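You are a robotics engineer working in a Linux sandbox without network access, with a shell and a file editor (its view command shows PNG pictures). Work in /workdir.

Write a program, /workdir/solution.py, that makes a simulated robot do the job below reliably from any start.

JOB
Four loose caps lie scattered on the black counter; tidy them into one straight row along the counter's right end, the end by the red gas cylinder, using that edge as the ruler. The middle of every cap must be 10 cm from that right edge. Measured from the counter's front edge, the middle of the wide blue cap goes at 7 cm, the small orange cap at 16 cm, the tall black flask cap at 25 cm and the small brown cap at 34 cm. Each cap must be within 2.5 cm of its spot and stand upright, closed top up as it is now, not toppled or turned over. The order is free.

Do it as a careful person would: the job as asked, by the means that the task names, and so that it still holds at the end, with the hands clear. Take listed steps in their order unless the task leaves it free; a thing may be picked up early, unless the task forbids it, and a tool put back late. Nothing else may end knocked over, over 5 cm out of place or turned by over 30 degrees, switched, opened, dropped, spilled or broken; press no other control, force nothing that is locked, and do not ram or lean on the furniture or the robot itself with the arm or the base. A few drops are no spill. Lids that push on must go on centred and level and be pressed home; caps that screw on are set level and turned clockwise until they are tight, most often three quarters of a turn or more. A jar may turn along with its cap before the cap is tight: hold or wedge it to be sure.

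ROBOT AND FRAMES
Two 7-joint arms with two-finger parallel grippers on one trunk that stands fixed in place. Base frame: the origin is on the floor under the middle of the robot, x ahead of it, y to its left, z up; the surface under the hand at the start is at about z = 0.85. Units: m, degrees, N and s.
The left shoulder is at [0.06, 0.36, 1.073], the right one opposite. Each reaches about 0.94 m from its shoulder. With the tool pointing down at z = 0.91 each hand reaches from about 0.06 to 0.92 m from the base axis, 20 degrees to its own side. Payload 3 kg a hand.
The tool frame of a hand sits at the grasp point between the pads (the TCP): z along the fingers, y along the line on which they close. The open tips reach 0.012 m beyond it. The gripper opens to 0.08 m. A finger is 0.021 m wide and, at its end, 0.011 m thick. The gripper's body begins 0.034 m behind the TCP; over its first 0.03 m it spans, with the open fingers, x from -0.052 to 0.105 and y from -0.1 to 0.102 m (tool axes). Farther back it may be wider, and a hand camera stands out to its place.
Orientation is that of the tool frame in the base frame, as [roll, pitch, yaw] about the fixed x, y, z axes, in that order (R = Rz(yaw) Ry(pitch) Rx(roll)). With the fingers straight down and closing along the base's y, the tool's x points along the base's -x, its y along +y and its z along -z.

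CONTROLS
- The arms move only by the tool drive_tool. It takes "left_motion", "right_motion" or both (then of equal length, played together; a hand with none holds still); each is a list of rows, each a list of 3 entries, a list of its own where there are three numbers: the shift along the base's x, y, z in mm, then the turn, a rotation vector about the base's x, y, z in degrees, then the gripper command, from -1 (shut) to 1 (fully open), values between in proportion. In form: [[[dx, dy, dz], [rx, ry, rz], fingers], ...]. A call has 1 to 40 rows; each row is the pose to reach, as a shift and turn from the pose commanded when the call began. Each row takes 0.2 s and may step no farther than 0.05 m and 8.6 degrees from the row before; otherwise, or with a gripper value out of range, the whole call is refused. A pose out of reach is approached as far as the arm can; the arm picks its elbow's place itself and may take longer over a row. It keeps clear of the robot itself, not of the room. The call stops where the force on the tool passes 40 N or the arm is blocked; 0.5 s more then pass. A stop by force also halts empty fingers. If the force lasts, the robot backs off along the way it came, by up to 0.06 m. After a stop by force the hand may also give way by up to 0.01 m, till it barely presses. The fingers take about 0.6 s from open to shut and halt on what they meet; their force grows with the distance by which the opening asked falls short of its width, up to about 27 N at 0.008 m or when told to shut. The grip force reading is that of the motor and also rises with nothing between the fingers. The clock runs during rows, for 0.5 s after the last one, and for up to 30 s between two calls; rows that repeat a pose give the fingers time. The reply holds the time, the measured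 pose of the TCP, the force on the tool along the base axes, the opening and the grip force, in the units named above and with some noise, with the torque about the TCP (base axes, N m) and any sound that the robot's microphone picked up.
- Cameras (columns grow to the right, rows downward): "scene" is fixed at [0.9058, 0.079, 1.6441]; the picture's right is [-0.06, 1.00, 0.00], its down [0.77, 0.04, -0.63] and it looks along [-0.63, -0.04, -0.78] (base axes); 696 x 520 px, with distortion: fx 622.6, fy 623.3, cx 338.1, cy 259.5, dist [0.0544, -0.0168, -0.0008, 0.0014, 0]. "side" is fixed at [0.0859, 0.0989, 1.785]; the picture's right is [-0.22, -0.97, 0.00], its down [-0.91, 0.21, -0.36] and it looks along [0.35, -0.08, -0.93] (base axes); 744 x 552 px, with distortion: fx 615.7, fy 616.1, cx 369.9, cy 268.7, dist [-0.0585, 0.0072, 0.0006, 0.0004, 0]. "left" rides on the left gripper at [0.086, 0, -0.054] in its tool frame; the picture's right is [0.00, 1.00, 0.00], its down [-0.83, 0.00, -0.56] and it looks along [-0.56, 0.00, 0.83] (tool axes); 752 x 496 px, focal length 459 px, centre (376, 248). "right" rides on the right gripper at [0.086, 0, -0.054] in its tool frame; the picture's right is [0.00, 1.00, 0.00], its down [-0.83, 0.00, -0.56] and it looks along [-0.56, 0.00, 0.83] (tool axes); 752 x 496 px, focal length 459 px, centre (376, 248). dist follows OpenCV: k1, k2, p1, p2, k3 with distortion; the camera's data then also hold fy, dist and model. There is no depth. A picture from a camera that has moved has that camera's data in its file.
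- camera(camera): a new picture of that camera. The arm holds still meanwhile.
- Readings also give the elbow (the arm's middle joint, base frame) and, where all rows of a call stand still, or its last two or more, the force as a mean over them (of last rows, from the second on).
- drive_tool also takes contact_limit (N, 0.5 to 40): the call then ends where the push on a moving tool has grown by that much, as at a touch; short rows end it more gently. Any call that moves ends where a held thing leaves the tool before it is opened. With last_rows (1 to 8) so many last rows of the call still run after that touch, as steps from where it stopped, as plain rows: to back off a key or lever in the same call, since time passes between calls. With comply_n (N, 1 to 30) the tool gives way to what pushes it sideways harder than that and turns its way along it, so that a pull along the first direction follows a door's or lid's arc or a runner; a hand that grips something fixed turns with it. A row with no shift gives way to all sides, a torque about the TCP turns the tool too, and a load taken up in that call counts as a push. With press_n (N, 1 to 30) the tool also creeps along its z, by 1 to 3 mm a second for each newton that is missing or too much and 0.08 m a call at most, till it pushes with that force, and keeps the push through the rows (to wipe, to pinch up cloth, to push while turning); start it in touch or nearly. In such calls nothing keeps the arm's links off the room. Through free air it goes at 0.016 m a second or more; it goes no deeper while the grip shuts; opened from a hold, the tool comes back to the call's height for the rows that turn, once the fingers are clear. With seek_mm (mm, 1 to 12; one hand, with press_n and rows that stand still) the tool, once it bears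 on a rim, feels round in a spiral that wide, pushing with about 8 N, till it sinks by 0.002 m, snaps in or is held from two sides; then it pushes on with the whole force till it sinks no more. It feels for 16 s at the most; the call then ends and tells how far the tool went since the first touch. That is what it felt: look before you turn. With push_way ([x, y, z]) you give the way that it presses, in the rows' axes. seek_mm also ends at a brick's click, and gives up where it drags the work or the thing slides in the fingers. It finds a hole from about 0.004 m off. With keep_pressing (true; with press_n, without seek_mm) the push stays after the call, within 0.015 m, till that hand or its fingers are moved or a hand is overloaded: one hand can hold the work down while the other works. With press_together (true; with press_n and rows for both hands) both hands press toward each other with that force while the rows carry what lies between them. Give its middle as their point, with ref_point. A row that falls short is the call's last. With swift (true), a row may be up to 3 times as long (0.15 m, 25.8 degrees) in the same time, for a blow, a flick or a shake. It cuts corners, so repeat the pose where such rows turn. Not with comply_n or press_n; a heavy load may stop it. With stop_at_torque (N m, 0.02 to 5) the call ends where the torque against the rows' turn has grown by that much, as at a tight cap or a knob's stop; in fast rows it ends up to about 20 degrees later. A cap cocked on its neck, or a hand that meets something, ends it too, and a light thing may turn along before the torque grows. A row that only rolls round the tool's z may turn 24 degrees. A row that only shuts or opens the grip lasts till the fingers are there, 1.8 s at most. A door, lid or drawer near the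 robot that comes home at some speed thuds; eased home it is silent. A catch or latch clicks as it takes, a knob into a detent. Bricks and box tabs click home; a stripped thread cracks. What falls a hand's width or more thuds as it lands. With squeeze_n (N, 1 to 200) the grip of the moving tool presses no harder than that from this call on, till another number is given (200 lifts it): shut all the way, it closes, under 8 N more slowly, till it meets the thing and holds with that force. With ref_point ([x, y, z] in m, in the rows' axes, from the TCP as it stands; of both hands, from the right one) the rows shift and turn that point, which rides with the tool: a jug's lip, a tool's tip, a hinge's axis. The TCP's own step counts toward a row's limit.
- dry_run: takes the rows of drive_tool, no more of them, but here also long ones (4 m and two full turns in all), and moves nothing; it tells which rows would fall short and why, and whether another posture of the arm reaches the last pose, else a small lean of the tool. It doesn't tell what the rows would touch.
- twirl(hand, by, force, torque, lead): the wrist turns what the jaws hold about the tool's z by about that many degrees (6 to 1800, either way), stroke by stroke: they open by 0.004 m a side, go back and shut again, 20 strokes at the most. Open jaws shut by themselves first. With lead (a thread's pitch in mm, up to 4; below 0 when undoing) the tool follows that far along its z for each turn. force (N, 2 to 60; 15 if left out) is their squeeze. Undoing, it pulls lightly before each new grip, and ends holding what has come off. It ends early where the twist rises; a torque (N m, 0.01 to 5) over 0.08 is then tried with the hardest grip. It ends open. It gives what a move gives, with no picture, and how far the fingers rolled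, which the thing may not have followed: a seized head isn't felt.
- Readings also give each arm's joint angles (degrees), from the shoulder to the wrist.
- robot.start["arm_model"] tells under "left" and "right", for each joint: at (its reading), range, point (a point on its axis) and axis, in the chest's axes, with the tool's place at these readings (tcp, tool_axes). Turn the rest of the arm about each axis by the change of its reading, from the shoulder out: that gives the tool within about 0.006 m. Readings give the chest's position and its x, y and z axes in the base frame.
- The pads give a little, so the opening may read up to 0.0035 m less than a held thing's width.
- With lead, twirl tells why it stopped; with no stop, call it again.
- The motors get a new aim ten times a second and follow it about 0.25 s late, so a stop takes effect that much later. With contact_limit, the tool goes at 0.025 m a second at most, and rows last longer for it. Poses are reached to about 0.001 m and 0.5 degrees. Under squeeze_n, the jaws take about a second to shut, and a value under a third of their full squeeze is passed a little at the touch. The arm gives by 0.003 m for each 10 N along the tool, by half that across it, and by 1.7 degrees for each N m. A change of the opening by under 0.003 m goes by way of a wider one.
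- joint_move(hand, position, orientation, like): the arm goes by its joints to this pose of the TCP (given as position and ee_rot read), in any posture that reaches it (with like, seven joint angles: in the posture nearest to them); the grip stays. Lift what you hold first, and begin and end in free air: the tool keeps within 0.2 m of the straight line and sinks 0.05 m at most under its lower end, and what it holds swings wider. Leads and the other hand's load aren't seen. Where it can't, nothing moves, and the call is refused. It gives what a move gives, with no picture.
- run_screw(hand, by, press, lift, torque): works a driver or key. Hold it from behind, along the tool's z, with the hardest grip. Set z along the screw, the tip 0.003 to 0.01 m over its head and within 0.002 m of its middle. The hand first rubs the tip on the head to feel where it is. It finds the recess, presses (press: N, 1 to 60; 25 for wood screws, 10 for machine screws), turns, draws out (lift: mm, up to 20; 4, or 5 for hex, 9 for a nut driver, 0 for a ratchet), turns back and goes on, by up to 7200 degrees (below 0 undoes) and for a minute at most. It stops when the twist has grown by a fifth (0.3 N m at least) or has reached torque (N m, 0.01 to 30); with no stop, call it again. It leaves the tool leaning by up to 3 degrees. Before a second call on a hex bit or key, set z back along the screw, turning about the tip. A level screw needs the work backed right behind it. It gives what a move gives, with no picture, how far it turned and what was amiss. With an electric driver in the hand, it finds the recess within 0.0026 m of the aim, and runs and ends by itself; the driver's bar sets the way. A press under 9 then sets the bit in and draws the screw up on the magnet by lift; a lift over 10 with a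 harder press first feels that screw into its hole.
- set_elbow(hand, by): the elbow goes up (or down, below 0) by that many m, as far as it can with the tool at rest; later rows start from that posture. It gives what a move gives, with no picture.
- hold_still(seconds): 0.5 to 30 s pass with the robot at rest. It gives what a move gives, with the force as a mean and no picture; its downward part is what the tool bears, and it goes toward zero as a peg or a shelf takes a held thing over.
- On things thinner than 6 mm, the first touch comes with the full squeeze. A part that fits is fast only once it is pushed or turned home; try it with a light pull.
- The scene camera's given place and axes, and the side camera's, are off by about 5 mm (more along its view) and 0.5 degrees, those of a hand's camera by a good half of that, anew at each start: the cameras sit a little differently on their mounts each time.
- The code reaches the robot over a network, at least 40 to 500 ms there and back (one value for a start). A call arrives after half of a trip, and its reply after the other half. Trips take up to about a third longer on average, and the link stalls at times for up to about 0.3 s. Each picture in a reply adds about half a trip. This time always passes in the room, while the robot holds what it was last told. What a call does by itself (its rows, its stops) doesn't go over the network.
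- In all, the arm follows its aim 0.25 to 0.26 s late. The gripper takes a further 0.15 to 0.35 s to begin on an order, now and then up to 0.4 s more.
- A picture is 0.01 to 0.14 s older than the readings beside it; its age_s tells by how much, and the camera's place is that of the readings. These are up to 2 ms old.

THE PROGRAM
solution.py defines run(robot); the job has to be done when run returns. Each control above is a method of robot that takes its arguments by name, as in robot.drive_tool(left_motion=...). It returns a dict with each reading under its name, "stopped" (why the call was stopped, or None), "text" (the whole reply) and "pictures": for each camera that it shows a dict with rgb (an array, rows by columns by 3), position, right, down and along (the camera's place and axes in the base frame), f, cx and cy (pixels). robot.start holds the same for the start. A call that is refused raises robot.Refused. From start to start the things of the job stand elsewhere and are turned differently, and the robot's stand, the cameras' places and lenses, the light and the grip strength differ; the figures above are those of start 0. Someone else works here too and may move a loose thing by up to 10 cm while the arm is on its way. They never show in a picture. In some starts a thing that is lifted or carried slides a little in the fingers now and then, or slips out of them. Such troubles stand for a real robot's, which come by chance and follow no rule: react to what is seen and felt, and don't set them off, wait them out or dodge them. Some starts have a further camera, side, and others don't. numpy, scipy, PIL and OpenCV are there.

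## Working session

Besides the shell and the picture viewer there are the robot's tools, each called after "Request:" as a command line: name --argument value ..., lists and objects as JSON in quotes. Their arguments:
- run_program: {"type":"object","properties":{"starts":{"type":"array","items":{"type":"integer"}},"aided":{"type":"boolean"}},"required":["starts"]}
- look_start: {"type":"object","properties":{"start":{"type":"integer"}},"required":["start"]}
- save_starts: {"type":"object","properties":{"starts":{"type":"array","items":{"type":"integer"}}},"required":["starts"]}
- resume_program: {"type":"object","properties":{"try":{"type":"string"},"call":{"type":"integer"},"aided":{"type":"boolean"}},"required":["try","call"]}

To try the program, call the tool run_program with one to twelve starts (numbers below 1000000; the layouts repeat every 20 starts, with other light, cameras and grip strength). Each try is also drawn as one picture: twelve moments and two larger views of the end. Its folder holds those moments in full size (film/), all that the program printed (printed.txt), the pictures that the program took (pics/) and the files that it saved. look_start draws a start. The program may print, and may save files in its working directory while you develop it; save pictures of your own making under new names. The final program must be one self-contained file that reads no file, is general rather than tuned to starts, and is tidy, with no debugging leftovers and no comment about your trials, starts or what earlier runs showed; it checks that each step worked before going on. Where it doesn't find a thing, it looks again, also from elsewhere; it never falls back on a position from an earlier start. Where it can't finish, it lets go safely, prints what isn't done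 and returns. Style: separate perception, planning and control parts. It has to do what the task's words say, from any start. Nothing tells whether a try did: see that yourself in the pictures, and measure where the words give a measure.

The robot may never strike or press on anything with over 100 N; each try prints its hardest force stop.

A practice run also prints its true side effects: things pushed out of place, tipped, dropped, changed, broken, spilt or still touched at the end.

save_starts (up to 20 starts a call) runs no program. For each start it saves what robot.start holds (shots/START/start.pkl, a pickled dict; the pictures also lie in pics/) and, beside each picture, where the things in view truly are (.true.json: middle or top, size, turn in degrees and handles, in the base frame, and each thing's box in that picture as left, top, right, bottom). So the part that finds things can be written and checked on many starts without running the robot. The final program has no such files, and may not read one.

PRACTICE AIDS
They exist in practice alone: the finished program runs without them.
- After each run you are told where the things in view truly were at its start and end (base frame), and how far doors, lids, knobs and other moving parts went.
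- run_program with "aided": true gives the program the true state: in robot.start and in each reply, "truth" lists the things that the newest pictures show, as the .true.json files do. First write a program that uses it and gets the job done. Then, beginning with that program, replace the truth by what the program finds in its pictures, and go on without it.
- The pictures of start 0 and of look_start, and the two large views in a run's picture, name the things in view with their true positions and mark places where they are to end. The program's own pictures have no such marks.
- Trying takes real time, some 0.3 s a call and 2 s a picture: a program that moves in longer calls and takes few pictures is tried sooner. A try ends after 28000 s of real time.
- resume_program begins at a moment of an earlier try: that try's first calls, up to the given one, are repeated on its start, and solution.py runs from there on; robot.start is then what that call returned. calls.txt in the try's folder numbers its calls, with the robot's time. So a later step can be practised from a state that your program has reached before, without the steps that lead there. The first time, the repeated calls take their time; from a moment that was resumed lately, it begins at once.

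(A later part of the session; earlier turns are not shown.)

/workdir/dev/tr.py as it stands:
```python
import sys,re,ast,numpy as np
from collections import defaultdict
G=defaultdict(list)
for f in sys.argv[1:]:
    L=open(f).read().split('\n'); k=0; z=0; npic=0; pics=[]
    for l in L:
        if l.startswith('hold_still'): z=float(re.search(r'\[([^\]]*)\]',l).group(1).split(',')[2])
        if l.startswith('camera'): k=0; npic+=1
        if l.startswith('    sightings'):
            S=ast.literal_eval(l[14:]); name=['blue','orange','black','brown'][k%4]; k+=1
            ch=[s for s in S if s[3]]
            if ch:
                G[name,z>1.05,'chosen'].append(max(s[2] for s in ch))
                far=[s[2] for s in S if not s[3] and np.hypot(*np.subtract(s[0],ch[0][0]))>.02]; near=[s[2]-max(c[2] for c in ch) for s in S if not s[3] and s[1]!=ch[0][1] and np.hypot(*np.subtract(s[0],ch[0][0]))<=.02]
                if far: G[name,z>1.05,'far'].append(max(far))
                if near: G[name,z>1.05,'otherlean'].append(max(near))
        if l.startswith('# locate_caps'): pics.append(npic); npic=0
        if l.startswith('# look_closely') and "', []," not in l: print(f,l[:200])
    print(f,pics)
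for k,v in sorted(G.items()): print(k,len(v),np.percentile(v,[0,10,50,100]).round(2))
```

Request:
run_program --starts '[0,1,2,3,10,11,12,13,14,15]' --aided true

```text
start 0: the program ran to its end; ended at 649 s after 221 calls; force stops 0; side effects: none; picture: runs/014_start0/film.png
truly, at the start (base frame, m): lid middle [0.45, 0.04, 0.859], turned -90.0 degrees; right counter end top [0.45, -0.02, 0.85], turned -90.0 degrees; flask cup middle [0.32, 0.18, 0.883], turned -90.0 degrees; lid middle [0.33, 0.29, 0.859], turned -90.0 degrees; lid middle [0.34, 0.06, 0.863], turned -90.0 degrees; right pan support middle [0.615, 0.279, 0.953], turned -92.0 degrees; right burner knob middle [0.437, 0.297, 0.906], turned to 0.0 degrees (shut 0.0, open 165.0); gas stove middle [0.609, 0.406, 0.906], turned -92.0 degrees; left pan support middle [0.623, 0.549, 0.953], turned -92.0 degrees; gas hose middle [0.729, -0.189, 0.743]
truly, at the end (base frame, m): lid middle [0.59, -0.049, 0.859], turned -169.0 degrees; right counter end top [0.45, -0.02, 0.85], turned -90.0 degrees; flask cup middle [0.501, -0.05, 0.883], turned -90.0 degrees; lid middle [0.411, -0.05, 0.859], turned -101.0 degrees; lid middle [0.32, -0.051, 0.863], turned -91.0 degrees; right burner knob middle [0.437, 0.297, 0.906], turned to 0.0 degrees (shut 0.0, open 165.0); right pan support middle [0.615, 0.279, 0.953], turned -92.0 degrees; gas hose middle [0.729, -0.189, 0.743]
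truly, parts that move: right burner knob turns from 0 (shut) to 165 (open) degrees: 0 at the start, 0 to 0 on the way, 0 at the end; left burner knob turns from 0 (shut) to 165 (open) degrees: 0 at the start, 0 to 0 on the way, 0 at the end; right pantry cupboard door turns from 0 (shut) to 108 (open) degrees: 0 at the start, 0 to 0 on the way, 0 at the end; gas regulator switch turns from 0 (shut) to 90 (open) degrees: 90 at the start, 90 to 90 on the way, 90 at the end
PREPARED late black {'black': ([0.07, 0.33], 0, 0)}
grip shifted blue [-0.0136  0.0022]
grip shifted brown [0.0215 0.0056]
the brown cap wasn't gripped
grip shifted brown [ 0.0111 -0.0166]
the brown cap wasn't gripped
the orange cap slipped or was stopped on the way
done: all four caps stand in the row

start 1: the program ran to its end; ended at 582 s after 199 calls; force stops 0; side effects: none; picture: runs/014_start1/film.png
truly, at the start (base frame, m): lid middle [0.5, 0.04, 0.859], turned -90.0 degrees; right counter end top [0.5, -0.02, 0.85], turned -90.0 degrees; flask cup middle [0.37, 0.18, 0.883], turned -90.0 degrees; lid middle [0.38, 0.29, 0.859], turned -90.0 degrees; lid middle [0.39, 0.06, 0.863], turned -90.0 degrees; right burner knob middle [0.487, 0.297, 0.906], turned to 0.0 degrees (shut 0.0, open 165.0); right pan support middle [0.665, 0.279, 0.953], turned -92.0 degrees; gas stove middle [0.659, 0.406, 0.906], turned -92.0 degrees; left burner knob middle [0.495, 0.566, 0.906], turned to 0.0 degrees (shut 0.0, open 165.0); left pan support middle [0.673, 0.549, 0.953], turned -92.0 degrees; gas hose middle [0.779, -0.189, 0.743]
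truly, at the end (base frame, m): lid middle [0.639, -0.05, 0.859], turned -130.0 degrees; right counter end top [0.5, -0.02, 0.85], turned -90.0 degrees; flask cup middle [0.548, -0.05, 0.883], turned -88.0 degrees; lid middle [0.46, -0.05, 0.859], turned -100.0 degrees; lid middle [0.37, -0.051, 0.863], turned -70.0 degrees; right burner knob middle [0.487, 0.297, 0.906], turned to 0.0 degrees (shut 0.0, open 165.0); right pan support middle [0.665, 0.279, 0.953], turned -92.0 degrees; left burner knob middle [0.495, 0.566, 0.906], turned to 0.0 degrees (shut 0.0, open 165.0); gas hose middle [0.779, -0.189, 0.743]
truly, parts that move: right burner knob turns from 0 (shut) to 165 (open) degrees: 0 at the start, 0 to 0 on the way, 0 at the end; left burner knob turns from 0 (shut) to 165 (open) degrees: 0 at the start, 0 to 0 on the way, 0 at the end; gas regulator switch turns from 0 (shut) to 90 (open) degrees: 90 at the start, 90 to 90 on the way, 90 at the end
PREPARED late black {'black': ([0.07, 0.33], 0, 0)}
grip shifted blue [-0.0076  0.0123]
the blue cap wasn't gripped
the black cap slipped or was stopped on the way
grip shifted orange [-0.0113  0.0023]
done: all four caps stand in the row

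start 2: the program ran to its end; ended at 422 s after 149 calls; force stops 0; side effects: none; picture: runs/014_start2/film.png
truly, at the start (base frame, m): lid middle [0.5, -0.01, 0.859], turned -90.0 degrees; right counter end top [0.5, -0.07, 0.85], turned -90.0 degrees; flask cup middle [0.37, 0.13, 0.883], turned -90.0 degrees; lid middle [0.38, 0.24, 0.859], turned -90.0 degrees; lid middle [0.39, 0.01, 0.863], turned -90.0 degrees; right pan support middle [0.665, 0.229, 0.953], turned -92.0 degrees; gas stove middle [0.659, 0.356, 0.906], turned -92.0 degrees; right burner knob middle [0.487, 0.247, 0.906], turned to 0.0 degrees (shut 0.0, open 165.0); left pan support middle [0.673, 0.499, 0.953], turned -92.0 degrees
truly, at the end (base frame, m): lid middle [0.639, -0.1, 0.859], turned -90.0 degrees; right counter end top [0.5, -0.07, 0.85], turned -90.0 degrees; flask cup middle [0.549, -0.099, 0.883], turned -90.0 degrees; lid middle [0.462, -0.1, 0.859], turned -140.0 degrees; lid middle [0.372, -0.1, 0.863], turned -90.0 degrees; right burner knob middle [0.487, 0.247, 0.906], turned to 0.0 degrees (shut 0.0, open 165.0); right pan support middle [0.665, 0.229, 0.953], turned -92.0 degrees; left burner knob middle [0.495, 0.516, 0.906], turned to 0.0 degrees (shut 0.0, open 165.0); gas hose middle [0.779, -0.239, 0.743]
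truly, parts that move: right burner knob turns from 0 (shut) to 165 (open) degrees: 0 at the start, 0 to 0 on the way, 0 at the end; gas regulator switch turns from 0 (shut) to 90 (open) degrees: 90 at the start, 90 to 90 on the way, 90 at the end; left burner knob turns from 0 (shut) to 165 (open) degrees: 0 at the start, 0 to 0 on the way, 0 at the end
PREPARED early black {'black': ([0.07, 0.33], 0, 0)}
belief shifted blue [-0.0125 -0.0545]
belief shifted blue [ 0.0542 -0.0154]
belief shifted orange [-0.0024 -0.0246]
done: all four caps stand in the row

start 3: the program ran to its end; ended at 478 s after 179 calls; force stops 0; side effects: none; picture: runs/014_start3/film.png
truly, at the start (base frame, m): lid middle [0.5, -0.01, 0.859], turned -90.0 degrees; right counter end top [0.5, -0.07, 0.85], turned -90.0 degrees; flask cup middle [0.37, 0.13, 0.883], turned -90.0 degrees; lid middle [0.38, 0.24, 0.859], turned -90.0 degrees; lid middle [0.39, 0.01, 0.863], turned -90.0 degrees; right pan support middle [0.665, 0.229, 0.953], turned -92.0 degrees; right burner knob middle [0.487, 0.247, 0.906], turned to 0.0 degrees (shut 0.0, open 165.0); gas stove middle [0.659, 0.356, 0.906], turned -92.0 degrees; left pan support middle [0.673, 0.499, 0.953], turned -92.0 degrees; gas hose middle [0.779, -0.239, 0.743]
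truly, at the end (base frame, m): lid middle [0.637, -0.1, 0.859], turned -90.0 degrees; right counter end top [0.5, -0.07, 0.85], turned -90.0 degrees; flask cup middle [0.557, -0.094, 0.883], turned -90.0 degrees; lid middle [0.459, -0.1, 0.859], turned -90.0 degrees; lid middle [0.369, -0.099, 0.863], turned -91.0 degrees; right burner knob middle [0.487, 0.247, 0.906], turned to 0.0 degrees (shut 0.0, open 165.0); right pan support middle [0.665, 0.229, 0.953], turned -92.0 degrees; marble mortar middle [0.453, 0.75, 0.877], turned -90.0 degrees; gas hose middle [0.779, -0.239, 0.743]; marble pestle middle [0.485, 0.689, 0.865], turned -134.0 degrees
truly, parts that move: right burner knob turns from 0 (shut) to 165 (open) degrees: 0 at the start, 0 to 0 on the way, 0 at the end; right pantry cupboard door turns from 0 (shut) to 108 (open) degrees: 0 at the start, 0 to 0 on the way, 0 at the end; gas regulator switch turns from 0 (shut) to 90 (open) degrees: 90 at the start, 90 to 90 on the way, 90 at the end
PREPARED late orange {'orange': ([0.08, 0.44], 0, 0)}
grip shifted blue [-0.0107 -0.0017]
grip shifted brown [0.0172 0.0083]
grip shifted black [-0.0102  0.0049]
done: all four caps stand in the row

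start 10: the program ran to its end; ended at 412 s after 146 calls; force stops 0; side effects: none; picture: runs/014_start10/film.png
truly, at the start (base frame, m): lid middle [0.55, -0.06, 0.859], turned -90.0 degrees; right counter end top [0.55, -0.12, 0.85], turned -90.0 degrees; flask cup middle [0.42, 0.08, 0.883], turned -90.0 degrees; lid middle [0.43, 0.19, 0.859], turned -90.0 degrees; lid middle [0.44, -0.04, 0.863], turned -90.0 degrees; right burner knob middle [0.537, 0.197, 0.906], turned to 0.0 degrees (shut 0.0, open 165.0); right pan support middle [0.715, 0.179, 0.953], turned -92.0 degrees; gas stove middle [0.709, 0.306, 0.906], turned -92.0 degrees; left burner knob middle [0.545, 0.467, 0.906], turned to 0.0 degrees (shut 0.0, open 165.0); left pan support middle [0.723, 0.449, 0.953], turned -92.0 degrees
truly, at the end (base frame, m): lid middle [0.69, -0.149, 0.859], turned -91.0 degrees; right counter end top [0.55, -0.12, 0.85], turned -90.0 degrees; flask cup middle [0.602, -0.148, 0.883], turned -90.0 degrees; lid middle [0.51, -0.148, 0.859], turned -140.0 degrees; lid middle [0.421, -0.148, 0.863], turned -90.0 degrees; right burner knob middle [0.537, 0.197, 0.906], turned to 0.0 degrees (shut 0.0, open 165.0); right pan support middle [0.715, 0.179, 0.953], turned -92.0 degrees; gas hose middle [0.829, -0.288, 0.743]; marble mortar middle [0.503, 0.7, 0.877], turned -90.0 degrees
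truly, parts that move: right burner knob turns from 0 (shut) to 165 (open) degrees: 0 at the start, 0 to 0 on the way, 0 at the end; left burner knob turns from 0 (shut) to 165 (open) degrees: 0 at the start, 0 to 0 on the way, 0 at the end; gas regulator switch turns from 0 (shut) to 90 (open) degrees: 90 at the start, 90 to 90 on the way, 90 at the end
PREPARED tight black {'black': ([0.097, 0.377], 0, 0)}
done: all four caps stand in the row

start 11: the program ran to its end; ended at 537 s after 194 calls; force stops 0; side effects: none; picture: runs/014_start11/film.png
truly, at the start (base frame, m): lid middle [0.55, -0.06, 0.859], turned -90.0 degrees; right counter end top [0.55, -0.12, 0.85], turned -90.0 degrees; flask cup middle [0.42, 0.08, 0.883], turned -90.0 degrees; lid middle [0.43, 0.19, 0.859], turned -90.0 degrees; lid middle [0.44, -0.04, 0.863], turned -90.0 degrees; right pan support middle [0.715, 0.179, 0.953], turned -92.0 degrees; right burner knob middle [0.537, 0.197, 0.906], turned to 0.0 degrees (shut 0.0, open 165.0); gas stove middle [0.709, 0.305, 0.906], turned -92.0 degrees; left pan support middle [0.723, 0.449, 0.953], turned -92.0 degrees; left burner knob middle [0.545, 0.466, 0.906], turned to 0.0 degrees (shut 0.0, open 165.0)
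truly, at the end (base frame, m): lid middle [0.69, -0.149, 0.859], turned -90.0 degrees; right counter end top [0.55, -0.12, 0.85], turned -90.0 degrees; flask cup middle [0.6, -0.148, 0.883], turned -90.0 degrees; lid middle [0.508, -0.148, 0.859], turned -20.0 degrees; lid middle [0.421, -0.147, 0.863], turned -69.0 degrees; right burner knob middle [0.537, 0.197, 0.906], turned to 0.0 degrees (shut 0.0, open 165.0); right pan support middle [0.715, 0.179, 0.953], turned -92.0 degrees
truly, parts that move: right burner knob turns from 0 (shut) to 165 (open) degrees: 0 at the start, 0 to 0 on the way, 0 at the end; left burner knob turns from 0 (shut) to 165 (open) degrees: 0 at the start, 0 to 0 on the way, 0 at the end; right pantry cupboard door turns from 0 (shut) to 108 (open) degrees: 0 at the start, 0 to 0 on the way, 0 at the end
PREPARED late orange {'orange': ([0.08, 0.44], 0, 0)}
grip shifted blue [-0.0036 -0.0468]
the blue cap wasn't gripped
grip shifted blue [-0.0214  0.0017]
grip shifted brown [0.0229 0.0033]
the brown cap wasn't gripped
done: all four caps stand in the row

start 12: the program ran to its end; ended at 557 s after 186 calls; force stops 0; side effects: none; picture: runs/014_start12/film.png
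truly, at the start (base frame, m): lid middle [0.45, -0.01, 0.859], turned -90.0 degrees; right counter end top [0.45, -0.07, 0.85], turned -90.0 degrees; flask cup middle [0.32, 0.13, 0.883], turned -90.0 degrees; lid middle [0.33, 0.24, 0.859], turned -90.0 degrees; lid middle [0.34, 0.01, 0.863], turned -90.0 degrees; right pan support middle [0.615, 0.229, 0.953], turned -92.0 degrees; right burner knob middle [0.437, 0.247, 0.906], turned to 0.0 degrees (shut 0.0, open 165.0); gas stove middle [0.609, 0.356, 0.906], turned -92.0 degrees; left pan support middle [0.623, 0.499, 0.953], turned -92.0 degrees; gas hose middle [0.729, -0.239, 0.743]; left burner knob middle [0.445, 0.516, 0.906], turned to 0.0 degrees (shut 0.0, open 165.0)
truly, at the end (base frame, m): lid middle [0.591, -0.101, 0.859], turned -90.0 degrees; right counter end top [0.45, -0.07, 0.85], turned -90.0 degrees; flask cup middle [0.502, -0.101, 0.883], turned -90.0 degrees; lid middle [0.411, -0.1, 0.859], turned -140.0 degrees; lid middle [0.321, -0.101, 0.863], turned -91.0 degrees; right burner knob middle [0.437, 0.247, 0.906], turned to 0.0 degrees (shut 0.0, open 165.0); left burner knob middle [0.445, 0.516, 0.906], turned to 0.0 degrees (shut 0.0, open 165.0); right pan support middle [0.615, 0.229, 0.953], turned -92.0 degrees
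truly, parts that move: right burner knob turns from 0 (shut) to 165 (open) degrees: 0 at the start, 0 to 0 on the way, 0 at the end; left burner knob turns from 0 (shut) to 165 (open) degrees: 0 at the start, 0 to 0 on the way, 0 at the end; gas regulator switch turns from 0 (shut) to 90 (open) degrees: 90 at the start, 90 to 90 on the way, 90 at the end
PREPARED late blue {'blue': ([0.09, 0.21], 0, 0)}
grip shifted blue [-0.0096  0.0208]
the blue cap wasn't gripped
grip shifted blue [ 0.026  -0.0217]
the blue cap wasn't gripped
grip shifted blue [-0.0035  0.0138]
the blue cap wasn't gripped
done: all four caps stand in the row

start 13: the program ran to its end; ended at 449 s after 177 calls; force stops 0; side effects: none; picture: runs/014_start13/film.png
truly, at the start (base frame, m): lid middle [0.5, -0.01, 0.859], turned -90.0 degrees; right counter end top [0.5, -0.07, 0.85], turned -90.0 degrees; flask cup middle [0.37, 0.13, 0.883], turned -90.0 degrees; lid middle [0.38, 0.24, 0.859], turned -90.0 degrees; lid middle [0.39, 0.01, 0.863], turned -90.0 degrees; right pan support middle [0.665, 0.229, 0.953], turned -92.0 degrees; right burner knob middle [0.487, 0.247, 0.906], turned to 0.0 degrees (shut 0.0, open 165.0); gas stove middle [0.659, 0.356, 0.906], turned -92.0 degrees; left pan support middle [0.673, 0.499, 0.953], turned -92.0 degrees; left burner knob middle [0.495, 0.516, 0.906], turned to 0.0 degrees (shut 0.0, open 165.0)
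truly, at the end (base frame, m): lid middle [0.64, -0.101, 0.859], turned 165.0 degrees; right counter end top [0.5, -0.07, 0.85], turned -90.0 degrees; flask cup middle [0.551, -0.101, 0.883], turned -99.0 degrees; lid middle [0.459, -0.1, 0.859], turned -140.0 degrees; lid middle [0.373, -0.099, 0.863], turned -90.0 degrees; right burner knob middle [0.487, 0.247, 0.906], turned to 0.0 degrees (shut 0.0, open 165.0); right pan support middle [0.665, 0.229, 0.953], turned -92.0 degrees; left burner knob middle [0.495, 0.516, 0.906], turned to 0.0 degrees (shut 0.0, open 165.0); gas hose middle [0.779, -0.239, 0.743]
truly, parts that move: right burner knob turns from 0 (shut) to 165 (open) degrees: 0 at the start, 0 to 0 on the way, 0 at the end; left burner knob turns from 0 (shut) to 165 (open) degrees: 0 at the start, 0 to 0 on the way, 0 at the end; right pantry cupboard door turns from 0 (shut) to 108 (open) degrees: 0 at the start, 0 to 0 on the way, 0 at the end
PREPARED tight brown {'brown': ([0.14, 0.175], 0, -164)}
the black cap slipped or was stopped on the way
done: all four caps stand in the row

start 14: the program ran to its end; ended at 596 s after 217 calls; force stops 0; side effects: none; picture: runs/014_start14/film.png
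truly, at the start (base frame, m): lid middle [0.5, 0.04, 0.859], turned -90.0 degrees; right counter end top [0.5, -0.02, 0.85], turned -90.0 degrees; flask cup middle [0.37, 0.18, 0.883], turned -90.0 degrees; lid middle [0.38, 0.29, 0.859], turned -90.0 degrees; lid middle [0.39, 0.06, 0.863], turned -90.0 degrees; right pan support middle [0.665, 0.279, 0.953], turned -92.0 degrees; right burner knob middle [0.487, 0.297, 0.906], turned to 0.0 degrees (shut 0.0, open 165.0); gas stove middle [0.659, 0.406, 0.906], turned -92.0 degrees; left pan support middle [0.673, 0.549, 0.953], turned -92.0 degrees; left burner knob middle [0.495, 0.567, 0.906], turned to 0.0 degrees (shut 0.0, open 165.0); gas hose middle [0.779, -0.188, 0.743]
truly, at the end (base frame, m): lid middle [0.637, -0.048, 0.859], turned -101.0 degrees; right counter end top [0.5, -0.02, 0.85], turned -90.0 degrees; flask cup middle [0.549, -0.047, 0.883], turned -92.0 degrees; lid middle [0.458, -0.049, 0.859], turned -90.0 degrees; lid middle [0.37, -0.048, 0.863], turned -90.0 degrees; right burner knob middle [0.487, 0.297, 0.906], turned to 0.0 degrees (shut 0.0, open 165.0); left burner knob middle [0.495, 0.567, 0.906], turned to 0.0 degrees (shut 0.0, open 165.0); right pan support middle [0.665, 0.279, 0.953], turned -92.0 degrees
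truly, parts that move: right burner knob turns from 0 (shut) to 165 (open) degrees: 0 at the start, 0 to 0 on the way, 0 at the end; left burner knob turns from 0 (shut) to 165 (open) degrees: 0 at the start, 0 to 0 on the way, 0 at the end; gas regulator switch turns from 0 (shut) to 90 (open) degrees: 90 at the start, 90 to 90 on the way, 90 at the end
PREPARED late blue {'blue': ([0.09, 0.21], 0, 0)}
grip shifted blue [ 0.0038 -0.0131]
the blue cap wasn't gripped
grip shifted blue [0.0083 0.0313]
the blue cap wasn't gripped
grip shifted blue [0.0089 0.0211]
the blue cap wasn't gripped
the black cap slipped or was stopped on the way
done: all four caps stand in the row

start 15: the program ran to its end; ended at 581 s after 206 calls; force stops 2, the hardest at 40 N; side effects: none; picture: runs/014_start15/film.png
truly, at the start (base frame, m): lid middle [0.45, 0.04, 0.859], turned -90.0 degrees; right counter end top [0.45, -0.02, 0.85], turned -90.0 degrees; flask cup middle [0.32, 0.18, 0.883], turned -90.0 degrees; lid middle [0.33, 0.29, 0.859], turned -90.0 degrees; lid middle [0.34, 0.06, 0.863], turned -90.0 degrees; right burner knob middle [0.437, 0.297, 0.906], turned to 0.0 degrees (shut 0.0, open 165.0); right pan support middle [0.615, 0.279, 0.953], turned -92.0 degrees; gas stove middle [0.609, 0.406, 0.906], turned -92.0 degrees; left pan support middle [0.623, 0.549, 0.953], turned -92.0 degrees; gas hose middle [0.729, -0.188, 0.743]
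truly, at the end (base frame, m): lid middle [0.589, -0.052, 0.859], turned -100.0 degrees; right counter end top [0.45, -0.02, 0.85], turned -90.0 degrees; flask cup middle [0.505, -0.049, 0.883], turned -88.0 degrees; lid middle [0.412, -0.05, 0.859], turned -90.0 degrees; lid middle [0.318, -0.049, 0.863], turned -90.0 degrees; right burner knob middle [0.437, 0.297, 0.906], turned to 0.0 degrees (shut 0.0, open 165.0); right pan support middle [0.615, 0.279, 0.953], turned -92.0 degrees; gas hose middle [0.729, -0.188, 0.743]
truly, parts that move: right burner knob turns from 0 (shut) to 165 (open) degrees: 0 at the start, 0 to 0 on the way, 0 at the end; left burner knob turns from 0 (shut) to 165 (open) degrees: 0 at the start, 0 to 0 on the way, 0 at the end; right pantry cupboard door turns from 0 (shut) to 108 (open) degrees: 0 at the start, 0 to 0 on the way, 0 at the end; gas regulator switch turns from 0 (shut) to 90 (open) degrees: 90 at the start, 90 to 90 on the way, 90 at the end
PREPARED early blue {'blue': ([0.09, 0.21], 0, 0)}
belief shifted blue [ 0.0049 -0.0658]
belief shifted blue [-0.0388  0.029 ]
the blue cap slipped or was stopped on the way
belief shifted black [ 0.0387 -0.0826]
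the black cap slipped or was stopped on the way
the black cap slipped or was stopped on the way
the blue cap touched down too early and was taken back
done: all four caps stand in the row
```

```bash
cd /workdir; grep -n "stopped\|note_mishap\|choose_move" runs/014_start15/trace.txt | cut -c1-300; grep -n -B12 -A8 "passed 40\|40 N\|blocked" runs/014_start15/trace.txt | grep -v "sightings" | cut -c1-270 | head -90; python dev/tr.py runs/014_*/trace.txt
```

```text
46:# choose_move 17.3s ('blue', [[0.34, 0.06, 0.868, 60.0, 0.0, 0.0], [0.331, 0.005, 0.868, 60.0, 0.0, 0.0], [0.321, -0.05, 0.868, 60.0, 0.0, 0.0]], 0.026, np.float64(0.6917807913584457))
48:# choose_move 15.1s ('blue', [[0.345, -0.006, 0.868, 50.0, 0.0, 0.0], [0.333, -0.028, 0.868, 50.0, 0.0, 0.0], [0.321, -0.05, 0.868, 50.0, 0.0, 0.0]], 0.026, np.float64(0.30341201068085405))
62:# choose_move 13.9s ('blue', [[0.341, 0.06, 0.868, 60.0, 0.0, 0.0], [0.331, 0.005, 0.868, 60.0, 0.0, 0.0], [0.321, -0.05, 0.868, 60.0, 0.0, 0.0]], 0.026, np.float64(0.6918937093994278))
64:# choose_move 15.4s ('brown', [[0.45, 0.04, 0.867, 40.0, -12.0, 0.0], [0.52, -0.005, 0.867, 35.0, -12.0, 0.0], [0.591, -0.05, 0.867, 30.0, -12.0, 0.0]], 0.025, np.float64(1.4399709221075463))
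135:# choose_move 4.4s ('blue', [[0.341, 0.06, 0.868, 60.0, 0.0, 0.0], [0.331, 0.005, 0.868, 60.0, 0.0, 0.0], [0.321, -0.05, 0.868, 60.0, 0.0, 0.0]], 0.026, np.float64(0.6917203657144338))
160:drive_tool 7 {} 248.3 [0.3287, 0.0043, 0.8945] [179.9, 0.2, -120.0] w 0.0587 F [1.5, -0.5, 0.4] j [18.7, 2.5, 34.5, 146.6, -2.5, 31.2, -4.7] stopped in row 7 (right hand): the held thing left the tool; the commanded pose is now the
165:# note_mishap 0.0s ('blue', 'slipped or was stopped on the way')
190:# choose_move 4.0s ('black', [[0.32, 0.179, 0.897, 40.0, 0.0, 0.0], [0.486, -0.04, 0.897, 40.0, 0.0, 0.0], [0.501, -0.05, 0.897, 40.0, 0.0, 0.0]], 0.037000000000000005, np.float64(1.812108094583922))
192:# choose_move 4.5s ('black', [[0.359, 0.097, 0.897, 60.0, 0.0, 0.0], [0.436, 0.06, 0.897, 60.0, 0.0, 0.0], [0.501, -0.05, 0.897, 60.0, 0.0, 0.0]], 0.037000000000000005, np.float64(1.413096406335469))
208:# choose_move 4.3s ('black', [[0.321, 0.179, 0.897, 40.0, 0.0, 0.0], [0.486, -0.04, 0.897, 40.0, 0.0, 0.0], [0.501, -0.05, 0.897, 40.0, 0.0, 0.0]], 0.037000000000000005, np.float64(1.810951500371708))
234:drive_tool 13 {} 327.6 [0.4717, -0.0204, 0.9337] [-179.9, -0.2, -140.0] w 0.0658 F [0.5, -1.5, 0.2] j [10.9, 10.0, 28.8, 129.4, -7.3, 42.2, 4.7] stopped in row 11 (right hand): the held thing left the tool; the commanded pose is now th
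239:# note_mishap 0.0s ('black', 'slipped or was stopped on the way')
273:# choose_move 4.7s ('black', [[0.453, 0.004, 0.897, 90.0, 0.0, 0.0], [0.477, -0.023, 0.897, 90.0, 0.0, 0.0], [0.501, -0.05, 0.897, 90.0, 0.0, 0.0]], 0.037000000000000005, np.float64(0.6197825021283637))
299:drive_tool 6 {} 399.9 [0.5007, -0.0497, 0.9339] [-179.9, -0.1, -90.1] w 0.0675 F [0.3, 0.5, 0.7] j [3.5, 11.1, 31.9, 128.6, -8.8, 42.3, -48.5] stopped in row 6 (right hand): the held thing left the tool; the commanded pose is now the
304:# note_mishap 0.0s ('black', 'slipped or was stopped on the way')
338:# choose_move 1.3s ('blue', [[0.329, 0.015, 0.868, 100.0, 0.0, 0.0], [0.325, -0.018, 0.868, 100.0, 0.0, 0.0], [0.321, -0.05, 0.868, 100.0, 0.0, 0.0]], 0.026, np.float64(0.550299663101916))
366:drive_tool 12 {'contact_limit': 4} 474.3 [0.3216, -0.0488, 0.8875] [179.2, -0.3, -80.0] w 0.0724 F [-0.3, 0.6, 0.3] j [9.3, -4.2, 41.6, 154.4, 6.2, 29.6, -54.6] stopped in row 3 (right hand): the force on the tool passed its limit at 40 N (the reading
367:drive_tool 11 {'contact_limit': 4} 475.4 [0.3216, -0.0488, 0.8877] [179.5, -0.2, -80.0] w 0.0589 F [0.3, -0.5, -0.4] j [9.4, -4.3, 41.6, 154.6, 6.3, 29.2, -54.6] stopped in row 2 (right hand): the force on the tool changed by as much as was asked; the 
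377:# note_mishap 0.0s ('blue', 'touched down too early and was taken back')
402:# choose_move 1.0s ('orange', [[0.33, 0.29, 0.867, 0.0, -12.0, 0.0], [0.371, 0.12, 0.867, 0.0, -12.0, 0.0], [0.411, -0.05, 0.867, 0.0, -12.0, 0.0]], 0.025, np.float64(3.801607226322101))
431:drive_tool 12 {'contact_limit': 4} 548.7 [0.4113, -0.0495, 0.8667] [-180.0, 12.0, 179.9] w 0.038 F [-0.1, 0.9, 0.9] j [10.4, 8.6, 28.5, 147.1, -36.8, 19.5, 72.7] stopped in row 12 (right hand): the force on the tool passed its limit at 40 N (the readin
354-# move 0.0s (True, array([  0.3294,   0.0143,   0.963 , 100.    ,   0.    ,   0.    ]), 'err mm', array([ 0.2, -0.6, -0.4]))
355-hold_still  {'seconds': 0.5} 459.6 [0.3296, 0.0137, 0.9626] [-179.7, -0.1, -80.2] w 0.0798 F [0.1, -0.8, 0.3] j [11.1, -7.7, 43.4, 142.8, 7.4, 42.9, -51.0] 
356-# settle_at 0.0s [ 0.2 -0.6]
357-drive_tool 22 {'contact_limit': 6} 464.7 [0.3287, 0.0135, 0.8688] [-179.7, -0.1, -80.2] w 0.0798 F [-0.3, 0.5, 0.6] j [11.8, 9.3, 40.8, 145.0, -13.2, 28.4, -35.9] 
358-drive_tool 1 {} 466.8 [0.3287, 0.0135, 0.8689] [-179.7, -0.1, -80.2] w 0.0646 F [-0.2, 0.7, 0.7] j [11.8, 9.3, 40.8, 145.0, -13.2, 28.4, -36.0] 
359-drive_tool 1 {} 467.7 [0.3287, 0.0135, 0.8689] [-179.7, -0.1, -80.2] w 0.0646 F [0.3, 0.1, 0.1] j [11.8, 9.3, 40.8, 145.0, -13.2, 28.4, -36.0] 
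360-drive_tool 5 {} 469.5 [0.3292, 0.0147, 0.8936] [-179.7, -0.1, -80.2] w 0.0646 F [-0.5, -0.3, 0.5] j [10.4, 4.6, 43.2, 144.9, -6.5, 31.8, -40.8] 
361-# move 0.0s (True, array([  0.3294,   0.0143,   0.894 , 100.    ,   0.    ,   0.    ]), 'err mm', array([-0.2,  0.4, -0.4]))
362-drive_tool 5 {} 471.2 [0.3237, -0.0183, 0.8943] [179.9, -0.2, -80.1] w 0.0646 F [-0.2, 1.0, 0.4] j [9.3, -1.2, 43.2, 150.3, 1.5, 30.8, -48.6] 
363-# move 0.0s (True, array([  0.3251,  -0.0177,   0.894 , 100.    ,   0.    ,   0.    ]), 'err mm', array([-1.4, -0.6,  0.3]))
364-drive_tool 5 {} 472.9 [0.3206, -0.0497, 0.8947] [179.9, -0.1, -80.1] w 0.0646 F [0.2, -1.0, 0.5] j [10.0, -6.2, 41.4, 155.0, 8.2, 30.1, -55.7] 
365-# move 0.0s (True, array([  0.321,  -0.05 ,   0.894, 100.   ,   0.   ,   0.   ]), 'err mm', array([-0.4,  0.3,  0.7]))
366:drive_tool 12 {'contact_limit': 4} 474.3 [0.3216, -0.0488, 0.8875] [179.2, -0.3, -80.0] w 0.0724 F [-0.3, 0.6, 0.3] j [9.3, -4.2, 41.6, 154.4, 6.2, 29.6, -54.6] stopped in row 3 (right hand): the force on the tool passed its limit at 40 N (the reading
367-drive_tool 11 {'contact_limit': 4} 475.4 [0.3216, -0.0488, 0.8877] [179.5, -0.2, -80.0] w 0.0589 F [0.3, -0.5, -0.4] j [9.4, -4.3, 41.6, 154.6, 6.3, 29.2, -54.6] stopped in row 2 (right hand): the force on the tool changed by as much as was asked; the 
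368-drive_tool 3 {} 476.7 [0.3222, -0.0504, 0.8941] [-180.0, 0.0, -80.0] w 0.0589 F [-0.5, 0.3, -0.6] j [9.9, -6.1, 41.2, 155.0, 8.1, 29.8, -56.0] 
369-# move 0.0s (True, array([  0.321,  -0.05 ,   0.894, 100.   ,   0.   ,   0.   ]), 'err mm', array([ 1.2, -0.4,  0.1]))
370-drive_tool 5 {} 478.5 [0.3247, -0.0193, 0.8947] [-180.0, 0.0, -80.0] w 0.0589 F [-1.1, 0.6, 0.0] j [9.6, -1.3, 42.8, 150.4, 1.8, 30.6, -49.1] 
371-# move 0.0s (True, array([  0.3251,  -0.0177,   0.894 , 100.    ,   0.    ,   0.    ]), 'err mm', array([-0.4, -1.6,  0.7]))
372-drive_tool 5 {} 480.2 [0.3309, 0.0152, 0.8942] [-180.0, 0.0, -80.0] w 0.0589 F [-0.1, -0.1, -0.4] j [10.8, 4.9, 42.7, 144.5, -6.2, 32.1, -41.3] 
373-# move 0.0s (True, array([  0.3294,   0.0143,   0.894 , 100.    ,   0.    ,   0.    ]), 'err mm', array([1.5, 0.9, 0.2]))
374-drive_tool 1 {} 481.5 [0.3309, 0.0152, 0.8941] [-180.0, 0.0, -80.0] w 0.0801 F [-0.2, -0.6, -1.0] j [10.8, 4.9, 42.7, 144.5, -6.2, 32.1, -41.4] 
--
419-hold_still  {'seconds': 0.5} 526.4 [0.3315, 0.2903, 0.9552] [-180.0, 12.0, 179.9] w 0.0567 F [0.5, -0.6, -0.4] j [42.5, 36.9, 33.9, 90.3, -36.8, 59.1, 90.0] 
420-drive_tool 2 {} 527.5 [0.3305, 0.2896, 0.9551] [-180.0, 12.1, 179.8] w 0.0567 F [0.5, 1.1, 0.7] j [42.5, 36.7, 34.0, 90.5, -36.8, 59.0, 90.1] 
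421-# settle_at 0.0s [-0.  -0.3]
422-drive_tool 21 {'contact_limit': 6} 532.4 [0.3297, 0.2897, 0.8672] [-180.0, 12.1, 179.9] w 0.0567 F [-0.3, -0.1, 0.3] j [44.2, 44.2, 30.9, 91.5, -42.4, 51.8, 94.5] 
423-drive_tool 1 {} 534.5 [0.3292, 0.2903, 0.8669] [-180.0, 12.0, 179.9] w 0.038 F [-0.1, 0.4, -0.7] j [44.3, 44.3, 30.8, 91.4, -42.3, 51.9, 94.6] 
424-drive_tool 1 {} 535.4 [0.3292, 0.2903, 0.8669] [-180.0, 12.0, 179.9] w 0.038 F [-0.1, 0.8, -0.6] j [44.3, 44.3, 30.8, 91.4, -42.3, 51.9, 94.6] 
425-drive_tool 5 {} 537.1 [0.3302, 0.2906, 0.892] [-180.0, 12.0, 179.9] w 0.038 F [-0.2, 0.1, -0.3] j [43.7, 42.1, 31.8, 91.3, -40.7, 53.8, 93.2] 
426-# move 0.0s (True, array([  0.3305,   0.2899,   0.8919,   0.    , -12.    ,   0.    ]), 'err mm', array([-0.3,  0.7,  0.1]))
427-drive_tool 17 {} 541.3 [0.3706, 0.1206, 0.8926] [-180.0, 12.0, 179.8] w 0.038 F [0.0, 0.2, -0.1] j [24.5, 20.9, 34.1, 125.1, -37.9, 36.7, 87.0] 
428-# move 0.0s (True, array([  0.3707,   0.1199,   0.8919,   0.    , -12.    ,   0.    ]), 'err mm', array([-0.1,  0.7,  0.7]))
429-drive_tool 17 {} 545.4 [0.4094, -0.0507, 0.8925] [-180.0, 12.0, 179.9] w 0.038 F [0.0, 0.2, 0.3] j [8.9, 3.3, 31.6, 148.5, -26.8, 21.6, 64.9] 
430-# move 0.0s (True, array([  0.411 ,  -0.05  ,   0.8919,   0.    , -12.    ,   0.    ]), 'err mm', array([-1.6, -0.7,  0.6]))
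431:drive_tool 12 {'contact_limit': 4} 548.7 [0.4113, -0.0495, 0.8667] [-180.0, 12.0, 179.9] w 0.038 F [-0.1, 0.9, 0.9] j [10.4, 8.6, 28.5, 147.1, -36.8, 19.5, 72.7] stopped in row 12 (right hand): the force on the tool passed its limit at 40 N (the readin
432-drive_tool 1 {} 550.0 [0.4113, -0.0496, 0.8667] [-180.0, 12.0, 179.9] w 0.057 F [0.6, -0.4, 0.9] j [10.4, 8.6, 28.5, 147.1, -36.8, 19.5, 72.7] 
433-drive_tool 12 {} 553.2 [0.4118, -0.0503, 1.01] [-180.0, 12.0, 179.9] w 0.057 F [-0.4, 0.3, -0.8] j [13.6, -14.5, 29.8, 145.2, -1.7, 38.7, 44.5] 
434-# move 0.0s (True, array([  0.4113,  -0.0495,   1.01  ,  -0.1   , -12.    ,  -0.    ]), 'err mm', array([ 0.5, -0.8,  0. ]))
435-drive_tool 11 {} 556.2 [0.381, 0.1014, 1.2195] [180.0, -14.9, 179.8] w 0.0801 F [0.2, -0.6, 0.8] j [20.3, 7.7, 33.3, 87.4, 7.8, 95.0, 54.0] 
436-# move 0.0s (True, array([ 0.381,  0.1  ,  1.22 ,  0.   , 15.   ,  0.   ]), 'err mm', array([-0. ,  1.4, -0.5]))
437-hold_still  {'seconds': 0.5} 557.4 [0.3811, 0.1012, 1.2195] [180.0, -14.9, 179.8] w 0.0801 F [-0.2, -0.1, 0.1] j [20.3, 7.7, 33.3, 87.4, 7.8, 94.9, 53.9] 
438-camera taken
439-  truth [([0.589, -0.052, 0.859], 0.018, 0), ([0.505, -0.049, 0.883], 0.066, 0), ([0.412, -0.05, 0.859], 0.018, 0), ([0.318, -0.049, 0.863], 0.026, 0)]
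runs/014_start0/trace.txt [6, 3, 3, 3, 3, 3, 3, 3, 3]
runs/014_start1/trace.txt # look_closely 4.7s ('black', ['black'], ([0.2488, 0.0994], 0, 0))
runs/014_start1/trace.txt [6, 3, 3, 3, 3, 3, 3, 3]
runs/014_start10/trace.txt [6, 3, 3, 3, 3]
runs/014_start11/trace.txt [6, 3, 3, 3, 3, 3, 3, 3]
runs/014_start12/trace.txt # look_closely 5.5s ('black', ['black'], ([0.249, 0.1002], 0, 0))
runs/014_start12/trace.txt [6, 3, 3, 3, 3, 3, 3, 3]
runs/014_start13/trace.txt [6, 3, 3, 4, 3, 3]
runs/014_start14/trace.txt [6, 3, 3, 3, 3, 3, 4, 3, 3]
runs/014_start15/trace.txt # look_closely 1.3s ('blue', ['blue'], ([0.0895, 0.2098], 0, 0))
runs/014_start15/trace.txt # look_closely 1.2s ('black', ['black'], ([0.0697, 0.3293], 0, 0))
runs/014_start15/trace.txt [6, 5, 3, 5, 4, 3, 3]
runs/014_start2/trace.txt # look_closely 5.9s ('black', ['black'], ([0.2484, 0.1005], 0, 0))
runs/014_start2/trace.txt # look_closely 0.9s ('orange', ['orange'], ([0.08, 0.4411], 0, 0))
runs/014_start2/trace.txt [6, 4, 4, 3, 4]
runs/014_start3/trace.txt [6, 3, 3, 3, 3, 3, 3]
('black', False, 'chosen') 29 [0.76 0.79 0.87 0.9 ]
('black', False, 'far') 2 [0.52 0.52 0.54 0.56]
('black', False, 'otherlean') 4 [-0.36 -0.36 -0.34 -0.22]
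('black', True, 'chosen') 82 [0.56 0.63 0.78 0.87]
('black', True, 'far') 11 [0.51 0.52 0.57 0.59]
('black', True, 'otherlean') 12 [-0.27 -0.24 -0.12 -0.02]
('blue', False, 'chosen') 53 [0.85 0.89 0.91 0.98]
('blue', False, 'far') 1 [0.55 0.55 0.55 0.55]
('blue', False, 'otherlean') 7 [-0.42 -0.42 -0.41 -0.35]
('blue', True, 'chosen') 86 [0.89 0.94 0.96 0.98]
('blue', True, 'far') 2 [0.62 0.62 0.63 0.64]
('blue', True, 'otherlean') 4 [-0.47 -0.46 -0.45 -0.43]
('brown', False, 'chosen') 65 [0.6  0.7  0.83 0.92]
('brown', False, 'far') 1 [0.57 0.57 0.57 0.57]
('brown', False, 'otherlean') 11 [-0.3  -0.29 -0.21 -0.08]
('brown', True, 'chosen') 86 [0.62 0.71 0.8  0.96]
('brown', True, 'otherlean') 14 [-0.17 -0.13 -0.06  0.  ]
('orange', False, 'chosen') 41 [0.86 0.91 0.95 0.99]
('orange', False, 'otherlean') 12 [-0.37 -0.36 -0.24 -0.14]
('orange', True, 'chosen') 86 [0.67 0.91 0.94 0.98]
('orange', True, 'otherlean') 11 [-0.18 -0.16 -0.14 -0.09]
```

```bash
cd /workdir && grep -h "drive_tool" runs/01[2-4]_*/trace.txt | grep -o "stopped in row [0-9]* (right hand): .*" | sed 's/row [0-9]*/row N/' | cut -c1-80 | sort | uniq -c; grep -c "" runs/014_start15/calls.txt; grep -n "passed its limit" runs/*/trace.txt | cut -c1-240
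```

```text
     65 stopped in row N (right hand): the force on the tool changed by as much as was a
      2 stopped in row N (right hand): the force on the tool passed its limit at 40 N (t
     10 stopped in row N (right hand): the held thing left the tool; the commanded pose 
206
runs/007_start15/trace.txt:58:drive_tool 13 {'contact_limit': 4} 107.0 [0.3205, -0.0494, 0.8674] [179.9, 0.0, -119.9] w 0.0643 F [-0.9, -0.5, 1.2] j [19.0, 0.0, 31.0, 155.4, 0.3, 24.7, -10.3] stopped in row 13 (right hand): the force on the
runs/014_start15/trace.txt:366:drive_tool 12 {'contact_limit': 4} 474.3 [0.3216, -0.0488, 0.8875] [179.2, -0.3, -80.0] w 0.0724 F [-0.3, 0.6, 0.3] j [9.3, -4.2, 41.6, 154.4, 6.2, 29.6, -54.6] stopped in row 3 (right hand): the force on the 
runs/014_start15/trace.txt:431:drive_tool 12 {'contact_limit': 4} 548.7 [0.4113, -0.0495, 0.8667] [-180.0, 12.0, 179.9] w 0.038 F [-0.1, 0.9, 0.9] j [10.4, 8.6, 28.5, 147.1, -36.8, 19.5, 72.7] stopped in row 12 (right hand): the force on th
```

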